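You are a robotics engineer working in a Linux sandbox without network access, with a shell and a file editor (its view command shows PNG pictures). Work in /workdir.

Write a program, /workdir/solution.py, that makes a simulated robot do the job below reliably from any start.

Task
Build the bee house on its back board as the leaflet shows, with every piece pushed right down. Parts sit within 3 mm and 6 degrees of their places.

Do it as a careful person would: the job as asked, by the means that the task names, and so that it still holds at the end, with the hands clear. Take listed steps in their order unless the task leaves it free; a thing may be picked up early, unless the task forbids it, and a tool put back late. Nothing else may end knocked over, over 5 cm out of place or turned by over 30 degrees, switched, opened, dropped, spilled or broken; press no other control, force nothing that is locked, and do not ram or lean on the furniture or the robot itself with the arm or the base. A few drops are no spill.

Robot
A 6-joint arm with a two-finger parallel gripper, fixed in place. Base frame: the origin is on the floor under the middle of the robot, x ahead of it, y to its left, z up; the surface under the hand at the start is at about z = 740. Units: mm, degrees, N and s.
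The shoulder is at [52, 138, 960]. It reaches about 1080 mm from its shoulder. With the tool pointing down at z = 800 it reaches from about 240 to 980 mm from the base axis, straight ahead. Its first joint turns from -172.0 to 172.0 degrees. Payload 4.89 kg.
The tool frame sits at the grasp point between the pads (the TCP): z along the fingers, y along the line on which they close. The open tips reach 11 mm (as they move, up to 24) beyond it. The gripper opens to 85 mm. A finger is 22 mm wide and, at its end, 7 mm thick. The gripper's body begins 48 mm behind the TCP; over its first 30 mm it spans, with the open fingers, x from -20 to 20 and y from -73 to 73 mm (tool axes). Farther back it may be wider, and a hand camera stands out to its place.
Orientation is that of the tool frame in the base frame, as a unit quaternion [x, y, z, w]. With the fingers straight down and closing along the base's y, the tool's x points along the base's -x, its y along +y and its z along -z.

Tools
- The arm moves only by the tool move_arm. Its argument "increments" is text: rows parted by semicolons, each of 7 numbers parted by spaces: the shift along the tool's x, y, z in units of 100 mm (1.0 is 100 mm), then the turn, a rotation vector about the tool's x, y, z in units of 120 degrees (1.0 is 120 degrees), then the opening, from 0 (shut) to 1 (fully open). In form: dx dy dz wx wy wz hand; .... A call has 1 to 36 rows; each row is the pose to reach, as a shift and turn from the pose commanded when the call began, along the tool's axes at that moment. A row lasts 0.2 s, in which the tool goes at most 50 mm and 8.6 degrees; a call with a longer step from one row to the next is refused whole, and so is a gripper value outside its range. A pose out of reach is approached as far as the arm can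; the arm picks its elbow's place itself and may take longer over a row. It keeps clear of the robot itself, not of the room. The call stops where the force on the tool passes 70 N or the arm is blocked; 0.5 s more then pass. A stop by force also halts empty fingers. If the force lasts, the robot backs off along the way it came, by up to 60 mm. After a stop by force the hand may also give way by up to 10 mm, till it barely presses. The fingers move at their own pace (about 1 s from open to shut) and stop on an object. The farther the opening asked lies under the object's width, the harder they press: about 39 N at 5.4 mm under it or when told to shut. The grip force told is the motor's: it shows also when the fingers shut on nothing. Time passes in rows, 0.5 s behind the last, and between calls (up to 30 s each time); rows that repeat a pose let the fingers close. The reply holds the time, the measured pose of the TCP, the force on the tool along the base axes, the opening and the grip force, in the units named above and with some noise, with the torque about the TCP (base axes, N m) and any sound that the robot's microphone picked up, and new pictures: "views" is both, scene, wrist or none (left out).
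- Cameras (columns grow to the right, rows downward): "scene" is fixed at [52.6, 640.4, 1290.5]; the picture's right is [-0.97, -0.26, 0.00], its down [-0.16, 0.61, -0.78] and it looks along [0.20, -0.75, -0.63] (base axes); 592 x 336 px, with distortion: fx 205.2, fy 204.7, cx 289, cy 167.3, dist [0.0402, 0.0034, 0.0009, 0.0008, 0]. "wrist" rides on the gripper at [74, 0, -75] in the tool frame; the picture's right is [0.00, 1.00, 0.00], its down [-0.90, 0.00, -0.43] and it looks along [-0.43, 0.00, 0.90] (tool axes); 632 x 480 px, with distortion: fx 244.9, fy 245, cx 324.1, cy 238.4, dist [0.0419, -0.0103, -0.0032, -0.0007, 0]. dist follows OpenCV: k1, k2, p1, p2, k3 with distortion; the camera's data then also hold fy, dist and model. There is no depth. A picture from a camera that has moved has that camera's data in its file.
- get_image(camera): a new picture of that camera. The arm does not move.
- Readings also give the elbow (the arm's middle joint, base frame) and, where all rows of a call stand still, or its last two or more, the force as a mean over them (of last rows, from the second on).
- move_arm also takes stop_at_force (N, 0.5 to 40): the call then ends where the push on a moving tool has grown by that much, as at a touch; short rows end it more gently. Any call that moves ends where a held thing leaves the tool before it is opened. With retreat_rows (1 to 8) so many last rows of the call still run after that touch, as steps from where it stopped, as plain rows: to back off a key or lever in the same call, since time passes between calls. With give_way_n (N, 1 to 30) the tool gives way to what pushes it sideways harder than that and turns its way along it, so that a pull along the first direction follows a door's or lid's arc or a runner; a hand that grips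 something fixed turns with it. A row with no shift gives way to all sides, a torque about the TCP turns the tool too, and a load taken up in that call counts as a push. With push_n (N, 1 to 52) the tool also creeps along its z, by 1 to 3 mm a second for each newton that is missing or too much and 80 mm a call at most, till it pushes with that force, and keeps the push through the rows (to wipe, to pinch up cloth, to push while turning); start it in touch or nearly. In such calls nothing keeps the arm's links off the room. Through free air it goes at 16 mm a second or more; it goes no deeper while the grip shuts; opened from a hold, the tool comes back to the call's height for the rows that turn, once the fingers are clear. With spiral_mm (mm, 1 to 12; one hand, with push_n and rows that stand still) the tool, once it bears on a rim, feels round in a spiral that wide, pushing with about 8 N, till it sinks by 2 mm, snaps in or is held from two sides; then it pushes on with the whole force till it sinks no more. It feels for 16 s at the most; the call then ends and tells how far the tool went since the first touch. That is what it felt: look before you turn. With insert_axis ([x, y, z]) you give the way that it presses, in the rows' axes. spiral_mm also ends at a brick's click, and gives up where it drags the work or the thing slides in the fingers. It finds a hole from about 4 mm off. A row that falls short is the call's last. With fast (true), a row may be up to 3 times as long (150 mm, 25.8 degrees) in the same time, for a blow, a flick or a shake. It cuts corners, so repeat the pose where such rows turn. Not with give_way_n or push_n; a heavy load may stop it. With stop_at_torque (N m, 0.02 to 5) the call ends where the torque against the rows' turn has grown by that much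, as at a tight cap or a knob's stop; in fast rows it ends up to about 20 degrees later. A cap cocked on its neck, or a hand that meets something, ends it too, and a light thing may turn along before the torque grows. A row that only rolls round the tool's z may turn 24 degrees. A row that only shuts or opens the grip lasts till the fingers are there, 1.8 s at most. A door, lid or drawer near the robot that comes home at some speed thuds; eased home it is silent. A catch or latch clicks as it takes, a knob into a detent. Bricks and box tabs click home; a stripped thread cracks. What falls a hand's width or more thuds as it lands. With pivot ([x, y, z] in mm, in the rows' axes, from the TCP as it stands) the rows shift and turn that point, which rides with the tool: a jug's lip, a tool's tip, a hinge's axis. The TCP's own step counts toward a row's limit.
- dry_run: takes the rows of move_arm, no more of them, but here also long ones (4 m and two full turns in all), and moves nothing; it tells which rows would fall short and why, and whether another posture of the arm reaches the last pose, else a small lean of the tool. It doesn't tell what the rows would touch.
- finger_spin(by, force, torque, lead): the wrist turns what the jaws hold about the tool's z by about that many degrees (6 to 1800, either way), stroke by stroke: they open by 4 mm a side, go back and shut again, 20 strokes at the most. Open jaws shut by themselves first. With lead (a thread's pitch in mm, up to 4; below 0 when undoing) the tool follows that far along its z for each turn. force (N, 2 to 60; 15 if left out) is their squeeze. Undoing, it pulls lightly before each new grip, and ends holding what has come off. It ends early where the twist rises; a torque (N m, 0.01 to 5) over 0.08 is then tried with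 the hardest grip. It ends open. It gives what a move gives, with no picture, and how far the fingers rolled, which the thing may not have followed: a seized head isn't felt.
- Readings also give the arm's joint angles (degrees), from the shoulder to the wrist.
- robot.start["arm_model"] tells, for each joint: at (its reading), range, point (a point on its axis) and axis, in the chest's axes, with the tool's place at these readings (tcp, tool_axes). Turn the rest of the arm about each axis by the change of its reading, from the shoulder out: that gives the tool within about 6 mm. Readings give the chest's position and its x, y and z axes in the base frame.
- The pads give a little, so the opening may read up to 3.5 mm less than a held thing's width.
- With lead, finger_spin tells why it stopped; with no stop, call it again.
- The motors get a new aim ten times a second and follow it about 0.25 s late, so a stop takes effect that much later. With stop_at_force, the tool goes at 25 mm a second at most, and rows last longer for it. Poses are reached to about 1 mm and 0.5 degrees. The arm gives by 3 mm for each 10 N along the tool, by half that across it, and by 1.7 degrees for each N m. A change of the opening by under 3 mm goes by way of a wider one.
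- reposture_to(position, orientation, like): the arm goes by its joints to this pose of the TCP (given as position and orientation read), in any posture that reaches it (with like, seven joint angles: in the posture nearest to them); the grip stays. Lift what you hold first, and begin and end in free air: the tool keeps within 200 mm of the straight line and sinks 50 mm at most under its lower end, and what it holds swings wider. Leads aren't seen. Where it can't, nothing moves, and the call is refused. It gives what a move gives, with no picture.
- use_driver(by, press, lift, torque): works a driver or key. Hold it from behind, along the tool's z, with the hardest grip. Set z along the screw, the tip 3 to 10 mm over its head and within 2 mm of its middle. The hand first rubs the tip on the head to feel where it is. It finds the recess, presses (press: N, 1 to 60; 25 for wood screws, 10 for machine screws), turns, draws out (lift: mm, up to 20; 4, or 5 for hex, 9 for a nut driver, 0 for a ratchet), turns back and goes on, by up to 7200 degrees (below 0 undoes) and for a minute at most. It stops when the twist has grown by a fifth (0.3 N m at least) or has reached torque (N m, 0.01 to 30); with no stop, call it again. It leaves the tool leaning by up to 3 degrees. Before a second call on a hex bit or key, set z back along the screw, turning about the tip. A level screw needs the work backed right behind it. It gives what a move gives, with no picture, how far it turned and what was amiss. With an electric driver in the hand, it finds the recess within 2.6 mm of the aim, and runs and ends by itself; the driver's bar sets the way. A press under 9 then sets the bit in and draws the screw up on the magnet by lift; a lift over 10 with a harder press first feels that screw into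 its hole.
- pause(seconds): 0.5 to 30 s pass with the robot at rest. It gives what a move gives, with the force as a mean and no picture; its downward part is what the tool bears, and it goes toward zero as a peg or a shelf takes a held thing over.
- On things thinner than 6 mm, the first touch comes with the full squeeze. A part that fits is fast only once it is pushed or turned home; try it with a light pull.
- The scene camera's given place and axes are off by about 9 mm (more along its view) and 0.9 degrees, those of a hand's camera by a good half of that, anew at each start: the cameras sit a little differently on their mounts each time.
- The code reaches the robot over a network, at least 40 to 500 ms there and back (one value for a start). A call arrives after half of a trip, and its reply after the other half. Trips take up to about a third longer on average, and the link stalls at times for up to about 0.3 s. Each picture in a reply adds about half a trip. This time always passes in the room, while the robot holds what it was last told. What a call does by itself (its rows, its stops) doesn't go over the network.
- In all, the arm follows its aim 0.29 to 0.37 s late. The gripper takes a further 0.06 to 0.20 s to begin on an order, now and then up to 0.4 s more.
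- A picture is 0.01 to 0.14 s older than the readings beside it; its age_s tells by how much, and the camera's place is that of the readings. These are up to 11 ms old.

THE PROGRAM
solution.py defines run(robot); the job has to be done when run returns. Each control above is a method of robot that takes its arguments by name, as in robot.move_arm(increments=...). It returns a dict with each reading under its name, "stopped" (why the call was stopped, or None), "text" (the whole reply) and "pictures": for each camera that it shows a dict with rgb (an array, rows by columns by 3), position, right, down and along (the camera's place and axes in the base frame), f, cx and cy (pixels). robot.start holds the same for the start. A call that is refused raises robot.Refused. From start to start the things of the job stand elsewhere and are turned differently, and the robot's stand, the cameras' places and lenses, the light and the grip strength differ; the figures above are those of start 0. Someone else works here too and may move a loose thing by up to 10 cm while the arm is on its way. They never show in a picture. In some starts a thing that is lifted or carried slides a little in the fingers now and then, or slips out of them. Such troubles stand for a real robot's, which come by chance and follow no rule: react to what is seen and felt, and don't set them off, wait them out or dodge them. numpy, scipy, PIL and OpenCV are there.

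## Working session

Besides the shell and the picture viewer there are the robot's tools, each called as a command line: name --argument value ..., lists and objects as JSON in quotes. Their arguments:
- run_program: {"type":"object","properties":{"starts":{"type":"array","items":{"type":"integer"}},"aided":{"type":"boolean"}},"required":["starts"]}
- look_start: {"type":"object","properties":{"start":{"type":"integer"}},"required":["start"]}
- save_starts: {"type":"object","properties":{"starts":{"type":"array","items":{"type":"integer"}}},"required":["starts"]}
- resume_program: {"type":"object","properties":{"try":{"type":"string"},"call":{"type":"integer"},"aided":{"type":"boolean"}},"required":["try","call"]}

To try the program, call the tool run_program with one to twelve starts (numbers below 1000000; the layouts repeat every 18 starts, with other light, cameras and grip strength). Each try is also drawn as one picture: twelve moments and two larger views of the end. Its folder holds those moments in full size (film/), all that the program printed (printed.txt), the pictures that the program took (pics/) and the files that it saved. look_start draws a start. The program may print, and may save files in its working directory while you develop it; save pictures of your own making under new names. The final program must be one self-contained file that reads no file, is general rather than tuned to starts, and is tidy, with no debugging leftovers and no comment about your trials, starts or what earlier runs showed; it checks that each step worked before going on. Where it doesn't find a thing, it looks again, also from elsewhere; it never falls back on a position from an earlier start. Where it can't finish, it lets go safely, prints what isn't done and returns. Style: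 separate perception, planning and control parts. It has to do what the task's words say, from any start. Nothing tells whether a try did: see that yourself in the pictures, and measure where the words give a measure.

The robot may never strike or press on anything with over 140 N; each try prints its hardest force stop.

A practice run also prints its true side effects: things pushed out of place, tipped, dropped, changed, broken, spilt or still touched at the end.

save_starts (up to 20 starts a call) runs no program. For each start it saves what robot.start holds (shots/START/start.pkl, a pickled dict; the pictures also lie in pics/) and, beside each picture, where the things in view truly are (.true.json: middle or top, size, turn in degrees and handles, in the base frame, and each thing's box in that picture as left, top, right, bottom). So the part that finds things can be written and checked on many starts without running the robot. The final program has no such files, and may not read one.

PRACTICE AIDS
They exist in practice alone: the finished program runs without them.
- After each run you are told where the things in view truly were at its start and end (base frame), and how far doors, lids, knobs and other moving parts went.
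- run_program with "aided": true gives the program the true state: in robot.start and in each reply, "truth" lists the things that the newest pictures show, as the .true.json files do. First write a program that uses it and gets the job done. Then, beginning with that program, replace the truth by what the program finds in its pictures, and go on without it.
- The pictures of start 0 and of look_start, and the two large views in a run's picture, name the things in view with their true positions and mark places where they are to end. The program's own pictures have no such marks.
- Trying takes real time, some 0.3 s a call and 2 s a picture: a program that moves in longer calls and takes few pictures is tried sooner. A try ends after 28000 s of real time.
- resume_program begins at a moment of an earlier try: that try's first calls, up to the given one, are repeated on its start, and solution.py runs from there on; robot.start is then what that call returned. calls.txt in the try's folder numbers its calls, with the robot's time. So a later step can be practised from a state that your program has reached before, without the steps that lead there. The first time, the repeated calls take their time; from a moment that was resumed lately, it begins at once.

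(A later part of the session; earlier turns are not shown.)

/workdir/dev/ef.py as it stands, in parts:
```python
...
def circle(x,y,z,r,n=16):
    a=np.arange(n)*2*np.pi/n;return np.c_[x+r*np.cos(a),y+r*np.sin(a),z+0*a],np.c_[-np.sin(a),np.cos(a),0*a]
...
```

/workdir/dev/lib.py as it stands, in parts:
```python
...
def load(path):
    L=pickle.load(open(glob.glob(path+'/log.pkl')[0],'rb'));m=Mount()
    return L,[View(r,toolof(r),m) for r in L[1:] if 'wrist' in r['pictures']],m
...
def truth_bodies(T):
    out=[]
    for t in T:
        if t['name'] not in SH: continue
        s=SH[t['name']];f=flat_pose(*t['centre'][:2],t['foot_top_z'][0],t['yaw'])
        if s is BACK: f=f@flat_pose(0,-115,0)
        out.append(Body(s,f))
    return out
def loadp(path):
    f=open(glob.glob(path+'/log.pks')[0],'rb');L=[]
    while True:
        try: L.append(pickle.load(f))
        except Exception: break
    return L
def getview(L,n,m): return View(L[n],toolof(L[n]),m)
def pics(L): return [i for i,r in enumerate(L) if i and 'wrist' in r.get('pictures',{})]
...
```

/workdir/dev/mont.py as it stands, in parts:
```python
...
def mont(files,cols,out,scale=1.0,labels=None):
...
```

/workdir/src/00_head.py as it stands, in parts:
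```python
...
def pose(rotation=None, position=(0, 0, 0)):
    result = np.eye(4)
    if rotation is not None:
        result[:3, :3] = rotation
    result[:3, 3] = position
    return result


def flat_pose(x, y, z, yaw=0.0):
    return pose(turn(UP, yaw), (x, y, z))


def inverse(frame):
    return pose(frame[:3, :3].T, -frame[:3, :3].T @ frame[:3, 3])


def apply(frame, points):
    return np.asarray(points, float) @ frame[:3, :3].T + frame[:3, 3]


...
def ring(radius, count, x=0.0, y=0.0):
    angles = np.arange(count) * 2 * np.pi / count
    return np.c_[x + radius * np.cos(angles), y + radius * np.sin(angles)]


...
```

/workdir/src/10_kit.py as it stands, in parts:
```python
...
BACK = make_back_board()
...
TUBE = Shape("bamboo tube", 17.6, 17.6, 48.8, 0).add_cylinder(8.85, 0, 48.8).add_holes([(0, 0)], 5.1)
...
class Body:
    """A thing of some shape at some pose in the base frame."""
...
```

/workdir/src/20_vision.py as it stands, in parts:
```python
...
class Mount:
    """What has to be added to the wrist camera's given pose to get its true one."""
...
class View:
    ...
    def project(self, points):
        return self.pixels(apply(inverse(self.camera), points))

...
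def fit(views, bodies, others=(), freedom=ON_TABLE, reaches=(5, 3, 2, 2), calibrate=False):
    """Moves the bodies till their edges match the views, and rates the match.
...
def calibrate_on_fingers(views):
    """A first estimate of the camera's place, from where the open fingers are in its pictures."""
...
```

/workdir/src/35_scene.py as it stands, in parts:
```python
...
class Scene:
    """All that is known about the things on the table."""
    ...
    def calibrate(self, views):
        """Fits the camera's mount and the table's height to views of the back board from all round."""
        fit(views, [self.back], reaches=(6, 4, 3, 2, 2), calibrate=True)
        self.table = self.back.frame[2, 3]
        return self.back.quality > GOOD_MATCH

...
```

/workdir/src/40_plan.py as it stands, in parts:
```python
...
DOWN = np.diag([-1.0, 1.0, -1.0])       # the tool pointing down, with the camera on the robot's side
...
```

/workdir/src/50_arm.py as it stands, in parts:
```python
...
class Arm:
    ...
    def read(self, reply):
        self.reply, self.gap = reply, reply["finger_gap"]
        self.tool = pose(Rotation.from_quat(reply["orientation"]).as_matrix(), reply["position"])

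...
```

```bash
cd /workdir; grep -n -A45 '===== bamboo tube 4 1' runs/009_start44/trace.txt | cut -c1-250; grep -n -A22 '===== bamboo tube 3 1' runs/009_start41/trace.txt | cut -c1-250;  grep -A200 '===== pine cone 1' runs/009_start41/trace.txt | grep -E '#|stopped' | cut -c1-200 | head -70
```

```text
107:   # ===== bamboo tube 4 1
108-   # plan [723.35 -70.4  765.44] [ 0.   0.  49.8] 41.60 (0, 27.6, (0.29405506933926273)) 0.29
109-58 t=200.0 move n=12 {} p=[724.9, -73.1, 860.6] F=[-0.2, -1.4, 0.7] gap=42.0 g=0.0  
110-   # piece [ 0.4  -0.13  0.  ] 0.77 44.40
111-59 t=203.4 move n=13 {'stop_at_force': 6.0} p=[723.4, -71.1, 806.3] F=[-0.2, -0.6, 0.2] gap=42.0 g=0.1  
112-   # take A [-0.34 -0.57 15.46]
113-60 t=205.0 move n=4 {'stop_at_force': 6.0} p=[723.3, -71.2, 790.6] F=[0.5, -0.1, 1.0] gap=42.0 g=0.0  
114-61 t=206.5 move n=1 {} p=[723.2, -71.0, 791.0] F=[-1.1, 0.5, -0.8] gap=17.9 g=21.0  
115-   # take B [-0.54 -0.47  0.16] 17.90
116-62 t=211.9 move n=23 {} p=[742.1, 281.1, 885.1] F=[-1.0, 0.1, 0.0] gap=17.9 g=21.0  
117-   # hold [-1.25 -0.38 -0.  ] [ 0.14 -0.67  0.  ] 0.77
118-   # house [-0.22 -0.73  0.  ] 0.04 0.87 162.30
119-   # block [ 0.42 -0.29  0.  ] 0.75
120-63 t=214.6 move n=9 {'stop_at_force': 6.0} p=[740.4, 280.3, 852.6] F=[0.1, -1.2, -0.3] gap=17.9 g=20.7  
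121-   # lower A [-0.53  0.65 37.58]
122-64 t=216.2 move n=4 {'stop_at_force': 6.0} p=[740.9, 279.5, 838.4] F=[0.1, 1.1, -0.6] gap=17.9 g=21.1  
123-   # lower B [-0.03 -0.15 23.38] [ 0.4   0.23 -0.1 ]
124-65 t=217.8 move n=9 {'stop_at_force': 9.0} p=[741.9, 279.0, 834.5] F=[0.5, 1.0, -0.4] gap=17.9 g=20.6 stopped in row 5: the force on the tool changed by as much as was aske 
125-   # lower C [ 0.97 -0.65 19.48]
126-   # house [ 0.12 -0.36  0.  ] -0.02 0.89 142.50
127-   # block [-0.18  0.11  0.  ] 0.65
128-66 t=236.5 move n=3 {'push_n': 11.0, 'spiral_mm': 4, 'insert_axis': [-0.0102, -0.0057, 0.9999]} p=[740.3, 280.3, 810.1] F=[-1.9, -3.6, 7.4] gap=17.2 g=20.6  the tool went since the first touch: [-0.8, 0.5, -4.5]
129-   # spiral [-0.63  0.65 -4.92]
130-67 t=239.3 move n=10 {} p=[740.8, 279.0, 881.2] F=[-0.4, -0.2, -1.3] gap=17.2 g=20.5  
131-   # hold [-21.23  -0.29   4.5 ] [ -0.52 -12.64   0.05] 0.77
132-   # house [0.35 2.92 0.  ] -0.48 0.88 158.70
133-   # block [-0.38  0.05  0.  ] 0.73
134-68 t=246.2 move n=24 {} p=[740.4, 270.8, 888.8] F=[0.1, -0.1, -0.6] gap=17.2 g=20.5  
135-   # hold [ 0.37  0.75 -0.01] [ 0.25 -0.09  0.  ] 0.77
136-   # house [-0.33  1.14  0.  ] -0.03 0.91 156.60
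137-   # block [-0.11  0.21  0.  ] 0.76
138-69 t=249.7 move n=9 {'stop_at_force': 6.0} p=[741.2, 273.7, 855.7] F=[-0.3, 0.3, -0.3] gap=17.2 g=20.7  
139-   # lower A [ 0.44  1.19 32.44]
140-70 t=251.0 move n=3 {'stop_at_force': 6.0} p=[739.7, 271.0, 847.8] F=[0.3, 0.1, -0.3] gap=17.2 g=20.9  
141-   # lower B [-1.06 -1.51 24.54] [0.33 0.05 0.08]
142-71 t=253.1 move n=9 {'stop_at_force': 9.0} p=[741.1, 273.3, 832.7] F=[0.7, 0.9, 1.2] gap=17.2 g=20.6 stopped in row 8: the force on the tool changed by as much as was aske 
143-   # lower C [0.34 0.79 9.44]
144-72 t=255.3 move n=6 {} p=[741.2, 273.3, 859.7] F=[0.1, -0.2, -0.6] gap=27.7 g=0.1  
145-73 t=256.8 move n=3 {} p=[742.3, 282.5, 868.6] F=[-0.2, 0.1, 0.5] gap=0.0 g=17.1  
146-74 t=257.8 move n=1 {} p=[742.1, 282.5, 868.5] F=[0.3, -0.3, -0.4] gap=0.0 g=17.6  
147-75 t=260.1 move n=8 {'stop_at_force': 9.0} p=[740.6, 283.0, 833.8] F=[0.4, 0.5, 0.4] gap=0.0 g=17.0  
148-   # pressed [-0.19  1.06 -4.34]
149-76 t=262.1 move n=6 {} p=[741.8, 282.6, 858.2] F=[-0.1, -0.4, -0.4] gap=0.0 g=16.8  
150-   # after: not seen 0.87 0.25 36.20
151-77 t=265.8 move n=14 {} p=[772.6, 281.4, 911.1] F=[0.2, 0.2, -0.6] gap=85.3 g=0.0  
152-78 t=269.2 move n=13 {} p=[802.0, 308.7, 909.6] F=[-0.4, -0.4, 0.2] gap=85.3 g=0.0  
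83:   # ===== bamboo tube 3 1
84-   # plan [482.33 -41.85 764.83] [ 0.   0.  49.8] 41.60 (0, 27.6, (0.3319325613302042)) 0.33
85-48 t=182.1 move n=13 {} p=[482.2, -41.4, 860.1] F=[-0.5, -0.7, 0.5] gap=42.0 g=0.0  
86-   # piece [0.21 0.16 0.  ] 0.91 44.40
87-49 t=185.7 move n=13 {'stop_at_force': 6.0} p=[482.5, -41.5, 807.0] F=[0.4, 0.5, -0.4] gap=42.0 g=0.0  
88-   # take A [-0.04  0.19 16.77]
89-50 t=187.4 move n=4 {'stop_at_force': 6.0} p=[482.2, -42.2, 789.7] F=[0.2, 0.6, 0.1] gap=42.0 g=0.1  
90-51 t=189.1 move n=1 {} p=[482.2, -42.1, 789.7] F=[0.2, 0.4, 0.2] gap=17.5 g=22.4  
91-   # take B [-0.34 -0.41 -0.53] 17.50
92-52 t=192.6 move n=24 {} p=[497.4, 48.0, 882.7] F=[-0.5, 0.2, 0.2] gap=0.0 g=18.7 stopped in row 14: the held thing left the tool; the commanded pose is 
93-53 t=194.3 move n=1 {} p=[497.2, 45.7, 882.6] F=[0.2, -0.2, -0.3] gap=28.0 g=0.0  
94-   # SETBACK the bamboo tube slipped out
95-   # ===== bamboo tube 3 2
96-54 t=196.6 move n=7 {} p=[604.8, 45.3, 949.2] F=[-0.2, 0.1, 0.1] gap=85.2 g=0.0  
97-55 t=198.8 move n=6 {} p=[561.0, 123.3, 949.3] F=[0.5, 0.0, -0.8] gap=85.2 g=0.1  
98-56 t=201.0 move n=6 {} p=[471.2, 124.8, 948.3] F=[-0.5, -1.0, 0.0] gap=85.2 g=0.1  
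99-57 t=203.1 move n=6 {} p=[425.0, 46.9, 948.0] F=[0.5, 0.5, 0.0] gap=85.2 g=0.0  
100-58 t=205.3 move n=6 {} p=[469.4, -32.1, 949.6] F=[-0.4, -0.7, 0.1] gap=85.2 g=0.0  
101-59 t=207.5 move n=6 {} p=[559.6, -33.8, 949.3] F=[-0.6, -0.4, -0.2] gap=85.2 g=0.1  
102-   # searched [497.64  47.93 857.83] {} [('drilled log', array([568.7 ,  22.54, 765.43]), (0.99)), ('pine cone', array([ 697.24, -103.48,  765.93]), (0.78)), ('bamboo tube', array([455.31, 263.54, 764.83]), (0.85)), ('bamboo tube', array([335.61,
103-   # ===== bamboo tube 3 3
104-   # plan [455.31 263.54 764.83] [ 0.   0.  49.8] 41.60 (0, 27.6, (0.3342602591017996)) 0.34
105-60 t=212.0 move n=11 {} p=[457.3, 261.9, 859.9] F=[0.5, 0.5, -0.5] gap=41.6 g=0.1  
   # ===== pine cone 1
   # plan [ 697.24 -103.48  765.93] [ 0.    0.   42.72] 59 (0, 45, (0.0008603447562833599)) 0.00
   # piece [0.36 0.13 0.  ] 0.94 47.00
   # take A [ 0.2  -0.05 16.65]
   # take B [-0.3  -0.25 -0.25] 36.00
   # hold [-9.31 -0.32 16.15] [ 0.96 -7.62 -0.05] 0.94
   # house [ 0.31 -0.05  0.  ] 0.03 0.90 136.85
   # hold [ 0.4   0.44 -0.01] [ 0.24 -0.12  0.  ] 0.94
   # house [-0.47  0.29  0.  ] -0.01 0.89 151.40
   # lower A [-1.37 -0.42 22.87]
   # lower B [ 0.43  0.28 10.77] [-0.05  0.03  0.2 ]
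   # lower C [ 0.33  0.28 -4.83]
   # hold [-0.18 -0.02 -0.02] [ 0.28 -0.29  0.  ] 0.94
   # house [ 0.17 -0.27  0.  ] 0.02 0.88 151.10
   # lower A [-0.07 -0.23 21.77]
   # lower B [ 0.33 -0.13 11.37] [-0.22  0.3   0.21]
   # lower C [-0.77  0.07 -5.23]
   # hold [-0.31 -0.21 -0.02] [ 0.18 -0.28 -0.  ] 0.94
   # house [ 0.33 -0.09  0.  ] 0.03 0.88 149.60
   # lower A [-0.18 -0.14 21.94]
   # lower B [-0.08  0.46 11.04] [0.3  0.14 0.16]
   # lower C [-0.28  0.06 -5.26]
   # hold [ 0.75  0.07 -0.  ] [0.35 0.08 0.  ] 0.94
   # set down [ 0.16 -0.46 -5.44]
   # ===== pine cone 2
   # plan [525.16 149.54 765.93] [ 0.    0.   42.72] 59 (0, 45, (0.0008941088097239591)) 0.02
   # piece q 0.36 47.00
   # SETBACK the pine cone is not where it was
   # ===== pine cone 3
   # searched [525.16 149.54 765.93] {} [('pine cone', array([518.13, 147.26, 765.93]), (0.95))]
   # ===== pine cone 4
   # plan [518.13 147.26 765.93] [ 0.    0.   42.72] 59 (0, 45, (0.0008881801342495387)) 0.07
   # piece [0.24 0.53 0.  ] 0.98 47.00
   # take A [ 0.24  0.   16.75]
   # take B [ 0.04  0.   -0.75] 34.80
   # hold [-9.24  1.01 16.02] [-0.2  -7.03  0.05] 0.98
   # house [0.21 0.12 0.  ] -0.00 0.89 136.70
   # hold [ 0.47 -0.03 -0.  ] [-0.06 -0.09 -0.  ] 0.98
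   # house [-0.34  0.    0.  ] 0.01 0.86 151.20
   # lower A [-0.45 -0.63 21.64]
   # lower B [-0.15  0.47 10.54] [-0.13  0.22 -0.06]
   # lower C [ 0.45 -0.03 -4.66]
   # hold [-1.74  0.13  2.92] [-0.01 -0.62  0.02] 0.98
   # house [0.27 0.06 0.  ] -0.01 0.88 151.20
   # lower A [ 0.26 -0.13 22.9 ]
   # lower B [-0.54  0.77 10.9 ] [ 0.13 -0.05 -0.09]
   # lower C [-0.14 -0.43 -4.9 ]
   # hold [ 0.03 -0.37 -0.04] [-0.2  -0.61  0.  ] 0.98
   # house [ 0.04 -0.36  0.  ] -0.00 0.88 151.10
   # lower A [ 0.78 -0.58 22.13]
   # lower B [-0.62  0.02 11.13] [ 0.13 -0.31 -0.1 ]
   # lower C [ 0.38  0.12 -4.77]
   # hold [-0.99 -0.35 -0.08] [ 0.77 -1.14  0.03] 0.98
   # set down [ 0.19  0.37 -5.57]
   # ===== pine cone 5
   # plan [525.19 150.37 765.93] [ 0.    0.   42.72] 59 (0, 45, (0.000884815180738574)) 0.02
   # piece q 0.43 46.00
   # SETBACK the pine cone is not where it was
   # ===== pine cone 6
   # searched [525.19 150.37 765.93] {} [('pine cone', array([518.07, 157.64, 765.93]), (0.98))]
   # ===== pine cone 7
   # plan [518.07 157.64 765.93] [ 0.    0.   42.72] 59 (0, 45, (0.0008840931826477938)) 0.10
   # piece [0.06 0.63 0.  ] 0.98 46.00
   # take A [-0.32  0.53 16.25]
   # take B [ 0.28 -0.57 -0.05] 35.90
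   # hold [-9.07  0.38 14.92] [-0.68 -8.01  0.06] 0.98
   # house [ 0.08 -0.07  0.  ] 0.02 0.89 134.15
   # hold [-11.8    0.6   16.42] [ 0.01 -8.74 -0.  ] 0.98
   # house [-0.15  0.08  0.  ] 0.00 0.90 150.20
   # hold [0.11 0.01 0.01] [ 0.05  0.11 -0.  ] 0.98
```

```bash
cd /workdir; cat dev/mont.py; cat >> dev/lib.py <<'E'
def crop(L,n,box=(200,130,450,400),s=2.4):
    im=np.ascontiguousarray(np.asarray(L[n]['pictures']['wrist']['rgb'])[box[1]:box[3],box[0]:box[2],2::-1])
    im=cv2.resize(im,None,fx=s,fy=s,interpolation=cv2.INTER_CUBIC);cv2.putText(im,str(n),(5,22),0,0.8,(0,255,255),2);return im
def tr(L,n,name):
    return [(t['centre'],t['tilt'],t['yaw']) for t in L[n].get('truth',[]) if name in t['name']]
E
python3 - <<'E'
exec(open('dev/lib.py').read())
L=loadp('runs/009_start44')
mont([crop(L,n,s=2) for n in (62,65,66,67,68,71,72,76)],4,'dev/a.png')
for n in (62,65,66,67,68,71,72,76):
    print(n,L[n]['position'],[x for x in tr(L,n,'tube') if abs(x[0][1]-280)<30 and abs(x[0][0]-740)<18],tr(L,n,'block'))
E
```

```text
import sys,cv2,numpy as np
def mont(files,cols,out,scale=1.0,labels=None):
    ims=[cv2.imread(f) if isinstance(f,str) else f for f in files]
    ims=[cv2.resize(i,None,fx=scale,fy=scale,interpolation=cv2.INTER_CUBIC if scale>1 else cv2.INTER_AREA) for i in ims]
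    h=max(i.shape[0] for i in ims);w=max(i.shape[1] for i in ims)
    rows=(len(ims)+cols-1)//cols
    M=np.zeros((rows*h,cols*w,3),np.uint8)
    for k,i in enumerate(ims):
        i=i.copy()
        if labels: cv2.putText(i,str(labels[k]),(3,16),0,0.55,(0,255,255),2)
        M[k//cols*h:k//cols*h+i.shape[0],k%cols*w:k%cols*w+i.shape[1]]=i
    cv2.imwrite(out,M)
if __name__=='__main__':
    mont(sys.argv[4:],int(sys.argv[2]),sys.argv[1],float(sys.argv[3]),[f.split('/')[-1][:12] for f in sys.argv[4:]])
62 [742.1, 281.1, 885.1] [([742.0, 281.0, 859.0], 1, -145.0), ([741.0, 307.0, 789.0], 0, 89.0)] [([729.0, 279.0, 772.0], 0, -89.0)]
65 [741.9, 279.0, 834.5] [([742.0, 279.0, 808.0], 0, -145.0), ([741.0, 307.0, 789.0], 0, 89.0)] [([729.0, 279.0, 772.0], 0, -89.0)]
66 [740.3, 280.3, 810.1] [([740.0, 280.0, 788.0], 0, -134.0), ([740.0, 308.0, 788.0], 0, 89.0)] [([728.0, 280.0, 772.0], 0, -90.0)]
67 [740.8, 279.0, 881.2] [([741.0, 279.0, 859.0], 0, -131.0)] [([728.0, 281.0, 772.0], 0, -90.0)]
68 [740.4, 270.8, 888.8] [([741.0, 266.0, 867.0], 12, 18.0)] [([728.0, 281.0, 772.0], 0, -90.0)]
71 [741.1, 273.3, 832.7] [([742.0, 268.0, 812.0], 14, 17.0)] [([728.0, 281.0, 772.0], 0, -90.0)]
72 [741.2, 273.3, 859.7] [] [([728.0, 281.0, 772.0], 0, -90.0)]
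76 [741.8, 282.6, 858.2] [] [([728.0, 281.0, 772.0], 0, -90.0)]
```

View /workdir/dev/a.png

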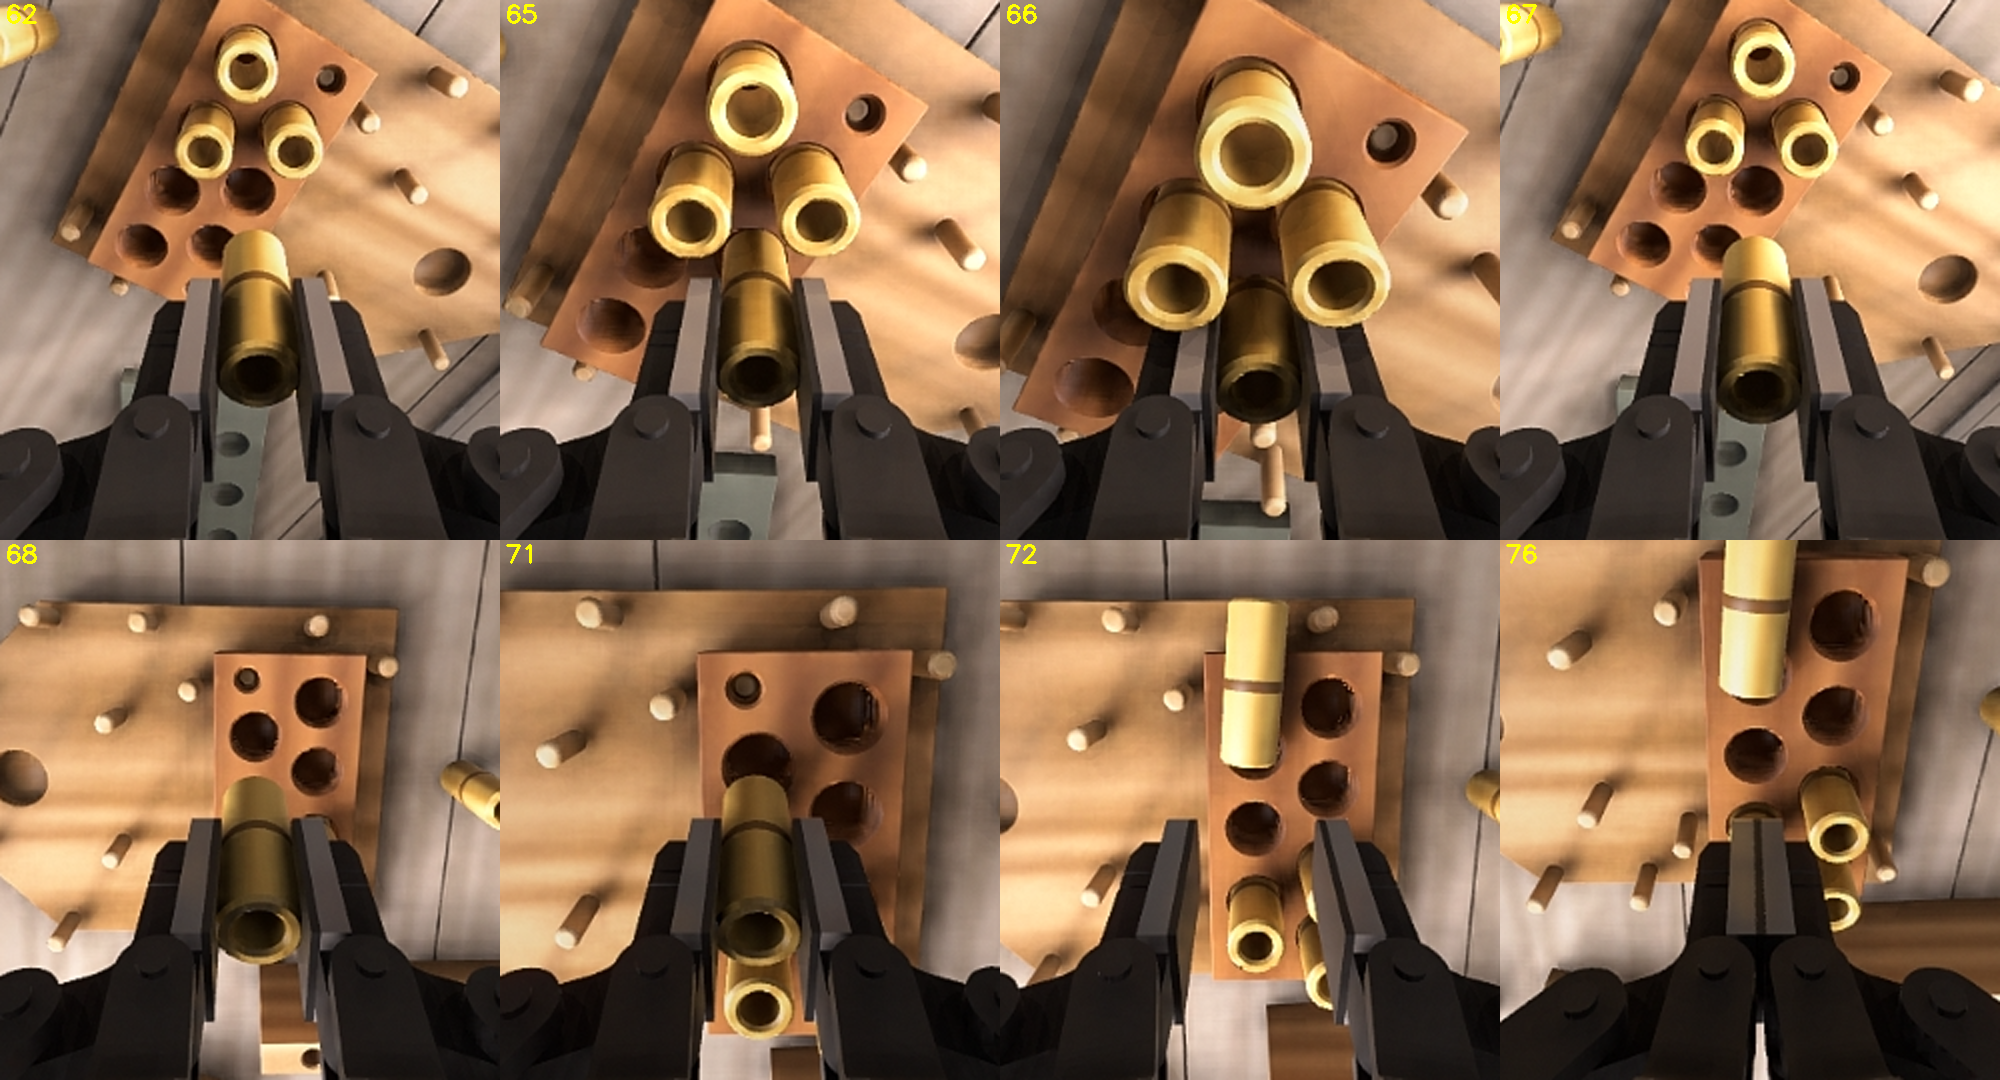

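```bash
cd /workdir; grep -A400 '===== pine cone 1$' runs/009_start36/trace.txt | grep -B1 -E '# (hold|piece|searched|set down|after)' | grep -v '^--' | cut -c1-120 | head -48; for s in 35 41; do grep -A14 '===== pine cone 1$' runs/009_start$s/trace.txt | grep -B1 -E '# (hold|piece)' | cut -c1-100; done; grep -h '# hold' runs/009_start{35,36,41,44}/trace.txt | awk '{gsub(/[\[\]]/," "); if ($3*$3+$4*$4+$5*$5>4 || $6*$6+$7*$7+$8*$8>4) print}' | head -40; grep -c spiral runs/009*/trace.txt
```

```text
155 t=504.2 move n=14 {} p=[663.9, -288.2, 857.2] F=[-0.2, 0.1, -0.8] gap=58.8 g=0.1  
   # piece q 0.00 46.00
161 t=518.9 move n=6 {} p=[726.6, -366.7, 947.8] F=[0.4, 0.8, -0.3] gap=85.0 g=0.2  
   # searched [ 664.19 -288.9   765.84] {} [('pine cone', array([ 692.17, -330.97,  765.84]), (0.9))]
162 t=522.3 move n=7 {} p=[691.8, -330.8, 856.6] F=[0.2, -0.1, -0.4] gap=58.9 g=0.1  
   # piece [0.29 0.11 0.  ] 0.89 47.00
166 t=536.5 move n=28 {} p=[774.1, 169.4, 873.5] F=[0.1, 0.4, 0.8] gap=34.3 g=28.6  
   # hold [-16.31   2.04  23.29] [ -1.55 -12.45   0.17] 0.89
167 t=540.1 move n=7 {} p=[773.4, 169.1, 898.7] F=[-0.1, 0.3, 0.5] gap=34.3 g=28.8  
   # hold [-19.     0.15 -10.45] [  0.09 -41.76  -0.04] 0.89
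168 t=544.1 move n=9 {} p=[649.3, 31.5, 893.0] F=[1.0, 0.3, -0.8] gap=34.3 g=29.2  
   # hold [ 1.01 -0.27 -0.31] [ 0.01 -0.85  0.05] 0.89
169 t=549.9 move n=23 {'stop_at_force': 4} p=[649.6, 31.6, 792.5] F=[-1.2, 0.4, -0.6] gap=34.3 g=28.9  
   # set down [-0.26  0.26 -7.89]
171 t=556.4 move n=11 {} p=[625.1, 26.0, 855.6] F=[-0.2, 1.1, -0.7] gap=58.8 g=0.0  
   # piece q 0.32 47.00
177 t=571.2 move n=6 {} p=[688.0, -51.7, 946.5] F=[0.0, -0.3, -0.1] gap=85.3 g=0.0  
   # searched [624.74  25.26 765.84] {} [('pine cone', array([646.99,  20.98, 757.41]), (0.71))]
178 t=577.4 move n=7 {} p=[691.8, 31.0, 857.9] F=[0.4, -0.5, 0.0] gap=59.1 g=0.1  
   # piece [0.99 1.63 0.  ] 0.86 50.00
183 t=592.7 move n=21 {} p=[589.0, -50.1, 872.8] F=[-0.1, -0.1, 0.0] gap=36.0 g=28.6  
   # hold [-0.74  1.    0.14] [-0.06 -0.46  0.06] 0.86
184 t=598.5 move n=23 {'stop_at_force': 4} p=[588.9, -50.8, 782.6] F=[-0.3, 0.2, 1.2] gap=36.0 g=28.7 stopped in row 23:
   # set down [0.26 0.14 3.16]
186 t=604.4 move n=8 {} p=[600.5, -50.0, 857.4] F=[0.6, -0.5, -0.2] gap=59.6 g=0.2  
   # piece q 0.51 47.00
192 t=619.1 move n=6 {} p=[663.8, -128.1, 948.3] F=[-0.2, -0.5, -0.6] gap=85.4 g=0.1  
   # searched [600.26 -49.86 765.84] {} [('pine cone', array([620.47, -51.81, 757.41]), (0.89))]
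193 t=624.9 move n=7 {} p=[666.5, -49.9, 859.8] F=[0.7, 0.4, -0.5] gap=59.2 g=0.1  
   # piece [0.1  0.29 0.  ] 0.82 50.00
198 t=639.6 move n=21 {} p=[589.1, 24.4, 871.2] F=[-0.2, 0.6, -0.7] gap=36.2 g=28.3  
   # hold [-1.11  0.49 -0.02] [-0.05  0.06  0.05] 0.82
199 t=646.2 move n=23 {'stop_at_force': 4} p=[587.8, 25.0, 778.8] F=[0.1, -1.2, -0.3] gap=36.2 g=28.8 stopped in row 23:
   # set down [-0.79  0.44  1.33]
201 t=652.3 move n=8 {} p=[600.1, 24.6, 858.0] F=[0.3, 0.3, -0.3] gap=59.3 g=0.0  
   # piece [-0.79 -1.2   0.  ] 0.96 47.00
205 t=665.5 move n=20 {} p=[774.1, 168.7, 876.4] F=[-0.3, -0.3, -0.5] gap=35.0 g=28.1  
   # hold [ 0.16  0.2  -1.76] [-1.   -9.11  0.04] 0.96
206 t=668.9 move n=3 {} p=[780.4, 168.5, 874.4] F=[-0.3, 0.4, -0.1] gap=35.0 g=28.8  
   # hold [-0.81 -0.21  1.4 ] [-0.86 -0.62 -0.02] 0.96
210 t=681.2 move n=8 {} p=[781.4, 168.6, 859.9] F=[-0.8, -1.2, 0.1] gap=41.4 g=0.1  
   # after Error(aside=(1.51), high=(0.0), spin=0.0) 0.93 40.00
211 t=685.9 move n=10 {} p=[716.0, 419.1, 874.9] F=[0.3, 0.6, 0.5] gap=40.4 g=0.0  
   # piece [0.16 0.   0.  ] 0.93 66.40
215 t=699.0 move n=22 {} p=[694.1, 175.7, 898.8] F=[-0.2, -0.1, -1.0] gap=16.0 g=28.7  
   # hold [-0.09  0.01 -0.  ] [ 0.05 -0.22 -0.16] 0.93
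223 t=716.4 move n=6 {} p=[693.5, 175.7, 858.5] F=[-0.3, 0.6, 0.0] gap=0.0 g=20.8  
   # after Error(aside=(0.54), high=(0.0), spin=(0.12)) 0.81 50.70
111 t=357.0 move n=10 {} p=[719.9, -2.2, 856.6] F=[-0.4, -0.8, -0.5] gap=58.8 g=0.0  
   # piece [0.09 0.75 0.  ] 0.94 48.00
--
115 t=369.1 move n=22 {} p=[750.1, 295.5, 874.8] F=[0.8, 0.6, 0.4] gap=34.8 g=25.5  
   # hold [-1.01 -0.01 -1.11] [-1.38 -7.71 -0.02] 0.94
--
116 t=371.9 move n=3 {} p=[754.0, 295.5, 874.1] F=[-0.1, 1.4, -0.3] gap=34.8 g=25.7  
   # hold [ 0.19  0.41 -0.02] [-0.3  -0.32 -0.  ] 0.94
124 t=416.1 move n=13 {} p=[697.3, -103.2, 858.1] F=[0.5, 0.3, -0.7] gap=59.0 g=0.0  
   # piece [0.36 0.13 0.  ] 0.94 47.00
--
128 t=429.4 move n=26 {} p=[672.4, 320.4, 877.3] F=[0.1, 0.1, 0.4] gap=36.0 g=22.8  
   # hold [-9.31 -0.32 16.15] [ 0.96 -7.62 -0.05] 0.94
--
129 t=432.4 move n=6 {} p=[670.9, 319.2, 893.7] F=[0.2, 0.6, 0.2] gap=36.0 g=23.1  
   # hold [ 0.4   0.44 -0.01] [ 0.24 -0.12  0.  ] 0.94
   # hold  -1.01 -0.01 -1.11   -1.38 -7.71 -0.02  0.94
   # hold  -0.36  0.02 10.01    0.15  0.6  -0.2   0.95
   # hold  -16.31   2.04  23.29    -1.55 -12.45   0.17  0.89
   # hold  -19.     0.15 -10.45     0.09 -41.76  -0.04  0.89
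   # hold   0.16  0.2  -1.76   -1.   -9.11  0.04  0.96
   # hold  -9.31 -0.32 16.15    0.96 -7.62 -0.05  0.94
   # hold  -9.24  1.01 16.02   -0.2  -7.03  0.05  0.98
   # hold  -1.74  0.13  2.92   -0.01 -0.62  0.02  0.98
   # hold  -9.07  0.38 14.92   -0.68 -8.01  0.06  0.98
   # hold  -11.8    0.6   16.42    0.01 -8.74 -0.    0.98
   # hold  -16.69  -0.06 -25.15     0.15 -53.15  -0.05  0.98
   # hold   3.68 -1.13 -5.82    1.1  -5.02 -0.18  0.68
   # hold  -14.59   0.56  -8.26     0.12 -33.27  -0.04  0.68
   # hold  -22.9    0.5    9.94    -0.09 -30.61  -0.03  0.68
   # hold  -21.23  -0.29   4.5     -0.52 -12.64   0.05  0.77
   # hold  -1.68  0.11 -0.03   -0.13 -2.68  0.    0.73
   # hold   6.33  0.15 -3.06   -0.14  8.72 -0.01  0.74
   # hold   0.64  0.15 -0.01    0.15  2.32 -0.01  0.77
runs/009_start35/trace.txt:0
runs/009_start36/trace.txt:2
runs/009_start41/trace.txt:2
runs/009_start44/trace.txt:4
```

```bash
cd /workdir; python3 - <<'E'
exec(open('dev/lib.py').read())
L=loadp('runs/009_start36');L2=loadp('runs/009_start35');L3=loadp('runs/009_start41')
b=(225,150,425,350)
def g(im): return (255*(im/255.)**0.6).astype(np.uint8)
mont([g(x) for x in [crop(L,162,b),crop(L,166,b),crop(L,168,b),crop(L,171,(225,100,425,300)),crop(L,178,(225,100,425,300)),crop(L,183,b),crop(L,186,(225,100,425,300)),crop(L,193,(225,100,425,300)),crop(L,198,b),crop(L,205,b),crop(L2,115,b),crop(L3,128,b)]],4,'dev/a.png')
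E
```

```text
(no output)
```

View /workdir/dev/a.png

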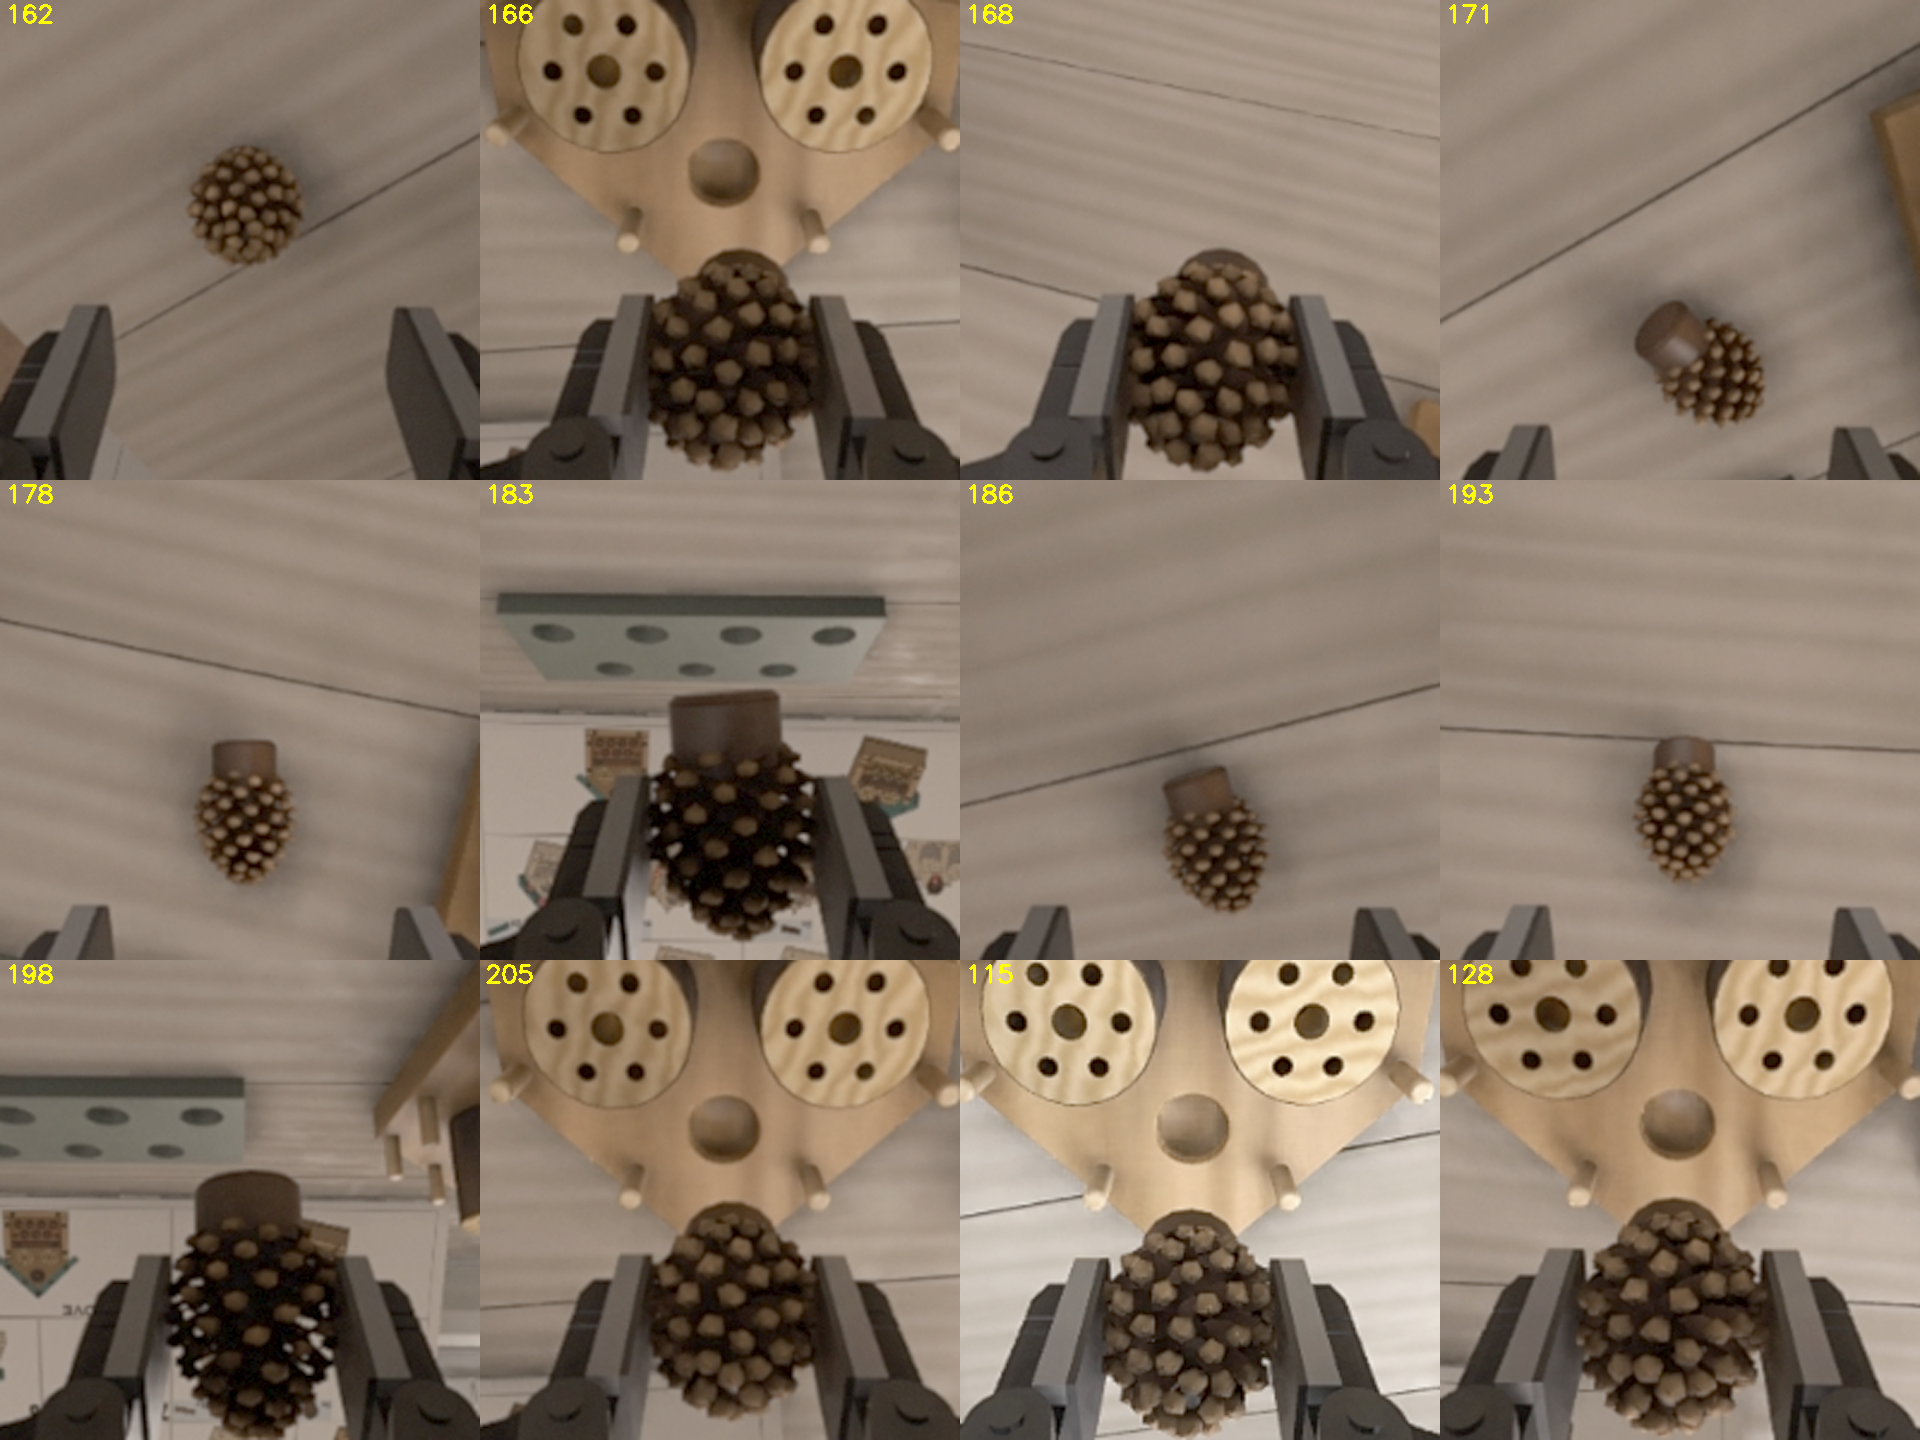

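```bash
cd /workdir; cat >> dev/lib.py <<'E'
import os
def mount_of(run):
    L=loadp(run);m=Mount();f=glob.glob(run)[0]+'/mount.pkl'
    if os.path.exists(f): m.correction,table,back=pickle.load(open(f,'rb'))
    else:
        V=[getview(L,i,m) for i in pics(L)[:20]];calibrate_on_fingers(V[:14]);sc=Scene()
        sc.back=[b for b in truth_bodies(L[0]['truth']) if b.shape is BACK][0];sc.calibrate(V)
        table,back=sc.table,sc.back.frame;pickle.dump((m.correction,table,back),open(f,'wb'))
    return L,m,table,back
E
python3 - <<'E'
exec(open('dev/lib.py').read())
L,m,table,back=mount_of('runs/009_start44');print(table,m.correction[:3,3])
V=[getview(L,n,m) for n in (62,65,66)]
for t in tr(L,65,'tube'): print(t)
ims=[]
for n,c in ((65,(716,295)),(66,(716,295))):
    v=getview(L,n,m);b=Body(TUBE,flat_pose(*c,table+24));fit([v],[b]);print(b.frame[:3,3],b.quality)
    S=8;q=v.project(b.middle);x0,y0=(q-(35,45)).astype(int)
    im=cv2.resize(np.ascontiguousarray(v.rgb[y0:y0+90,x0:x0+70,::-1]),None,fx=S,fy=S,interpolation=cv2.INTER_CUBIC)
    for r,z,col in ((8.85,48.8,(0,255,0)),(5.1,48.8,(0,255,0)),(7.8,48.8,(255,0,0)),(8.85,24.4,(0,0,255))):
        for p in v.project(apply(b.frame,np.c_[ring(r,40),np.full(40,z)])): cv2.circle(im,tuple(int(a) for a in ((p-(x0,y0)+.5)*S)),1,col,-1)
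    ims.append(im)
for n in (62,67):
    v=getview(L,n,m);b=Body(TUBE,v.tool@pose(DOWN,(0,0,49.8-4*(n==67))));fit([v],[b],freedom=np.diag([3,3,0,0,0,0.]));print((inverse(v.tool)@b.frame)[:3,3],b.quality)
    S=7;q=v.project(b.middle);x0,y0=(q-(35,42)).astype(int)
    im=cv2.resize(np.ascontiguousarray(v.rgb[y0:y0+105,x0:x0+70,::-1]),None,fx=S,fy=S,interpolation=cv2.INTER_CUBIC);im=(255*(im/255.)**0.6).astype(np.uint8)
    for r,z,col in ((8.85,48.8,(0,255,0)),(5.1,48.8,(0,255,0)),(7.8,48.8,(255,0,0)),(8.85,24.4,(0,0,255)),(8.85,0,(0,255,0))):
        for p in v.project(apply(b.frame,np.c_[ring(r,40),np.full(40,z)])): cv2.circle(im,tuple(int(a) for a in ((p-(x0,y0)+.5)*S)),1,col,-1)
    ims.append(im)
mont(ims,4,'dev/a.png',0.9)
E
```

```text
741.0420572812709 [-2.2   1.72  8.93]
([773.0, 120.0, 768.0], 0, -64.0)
([734.0, -216.0, 764.0], 0, -110.0)
([742.0, 279.0, 808.0], 0, -145.0)
([716.0, 320.0, 789.0], 0, 86.0)
([741.0, 307.0, 789.0], 0, 89.0)
([717.0, 293.0, 789.0], 0, 116.0)
([639.0, 280.0, 764.0], 0, 55.0)
[716.36 293.6  765.04] 0.509090909090909
[715.83 294.79 765.04] 0.5818181818181819
[-1.04 -0.32 49.8 ] 0.935135135135135
[-1.28 -0.09 45.78] 0.900709219858156
```

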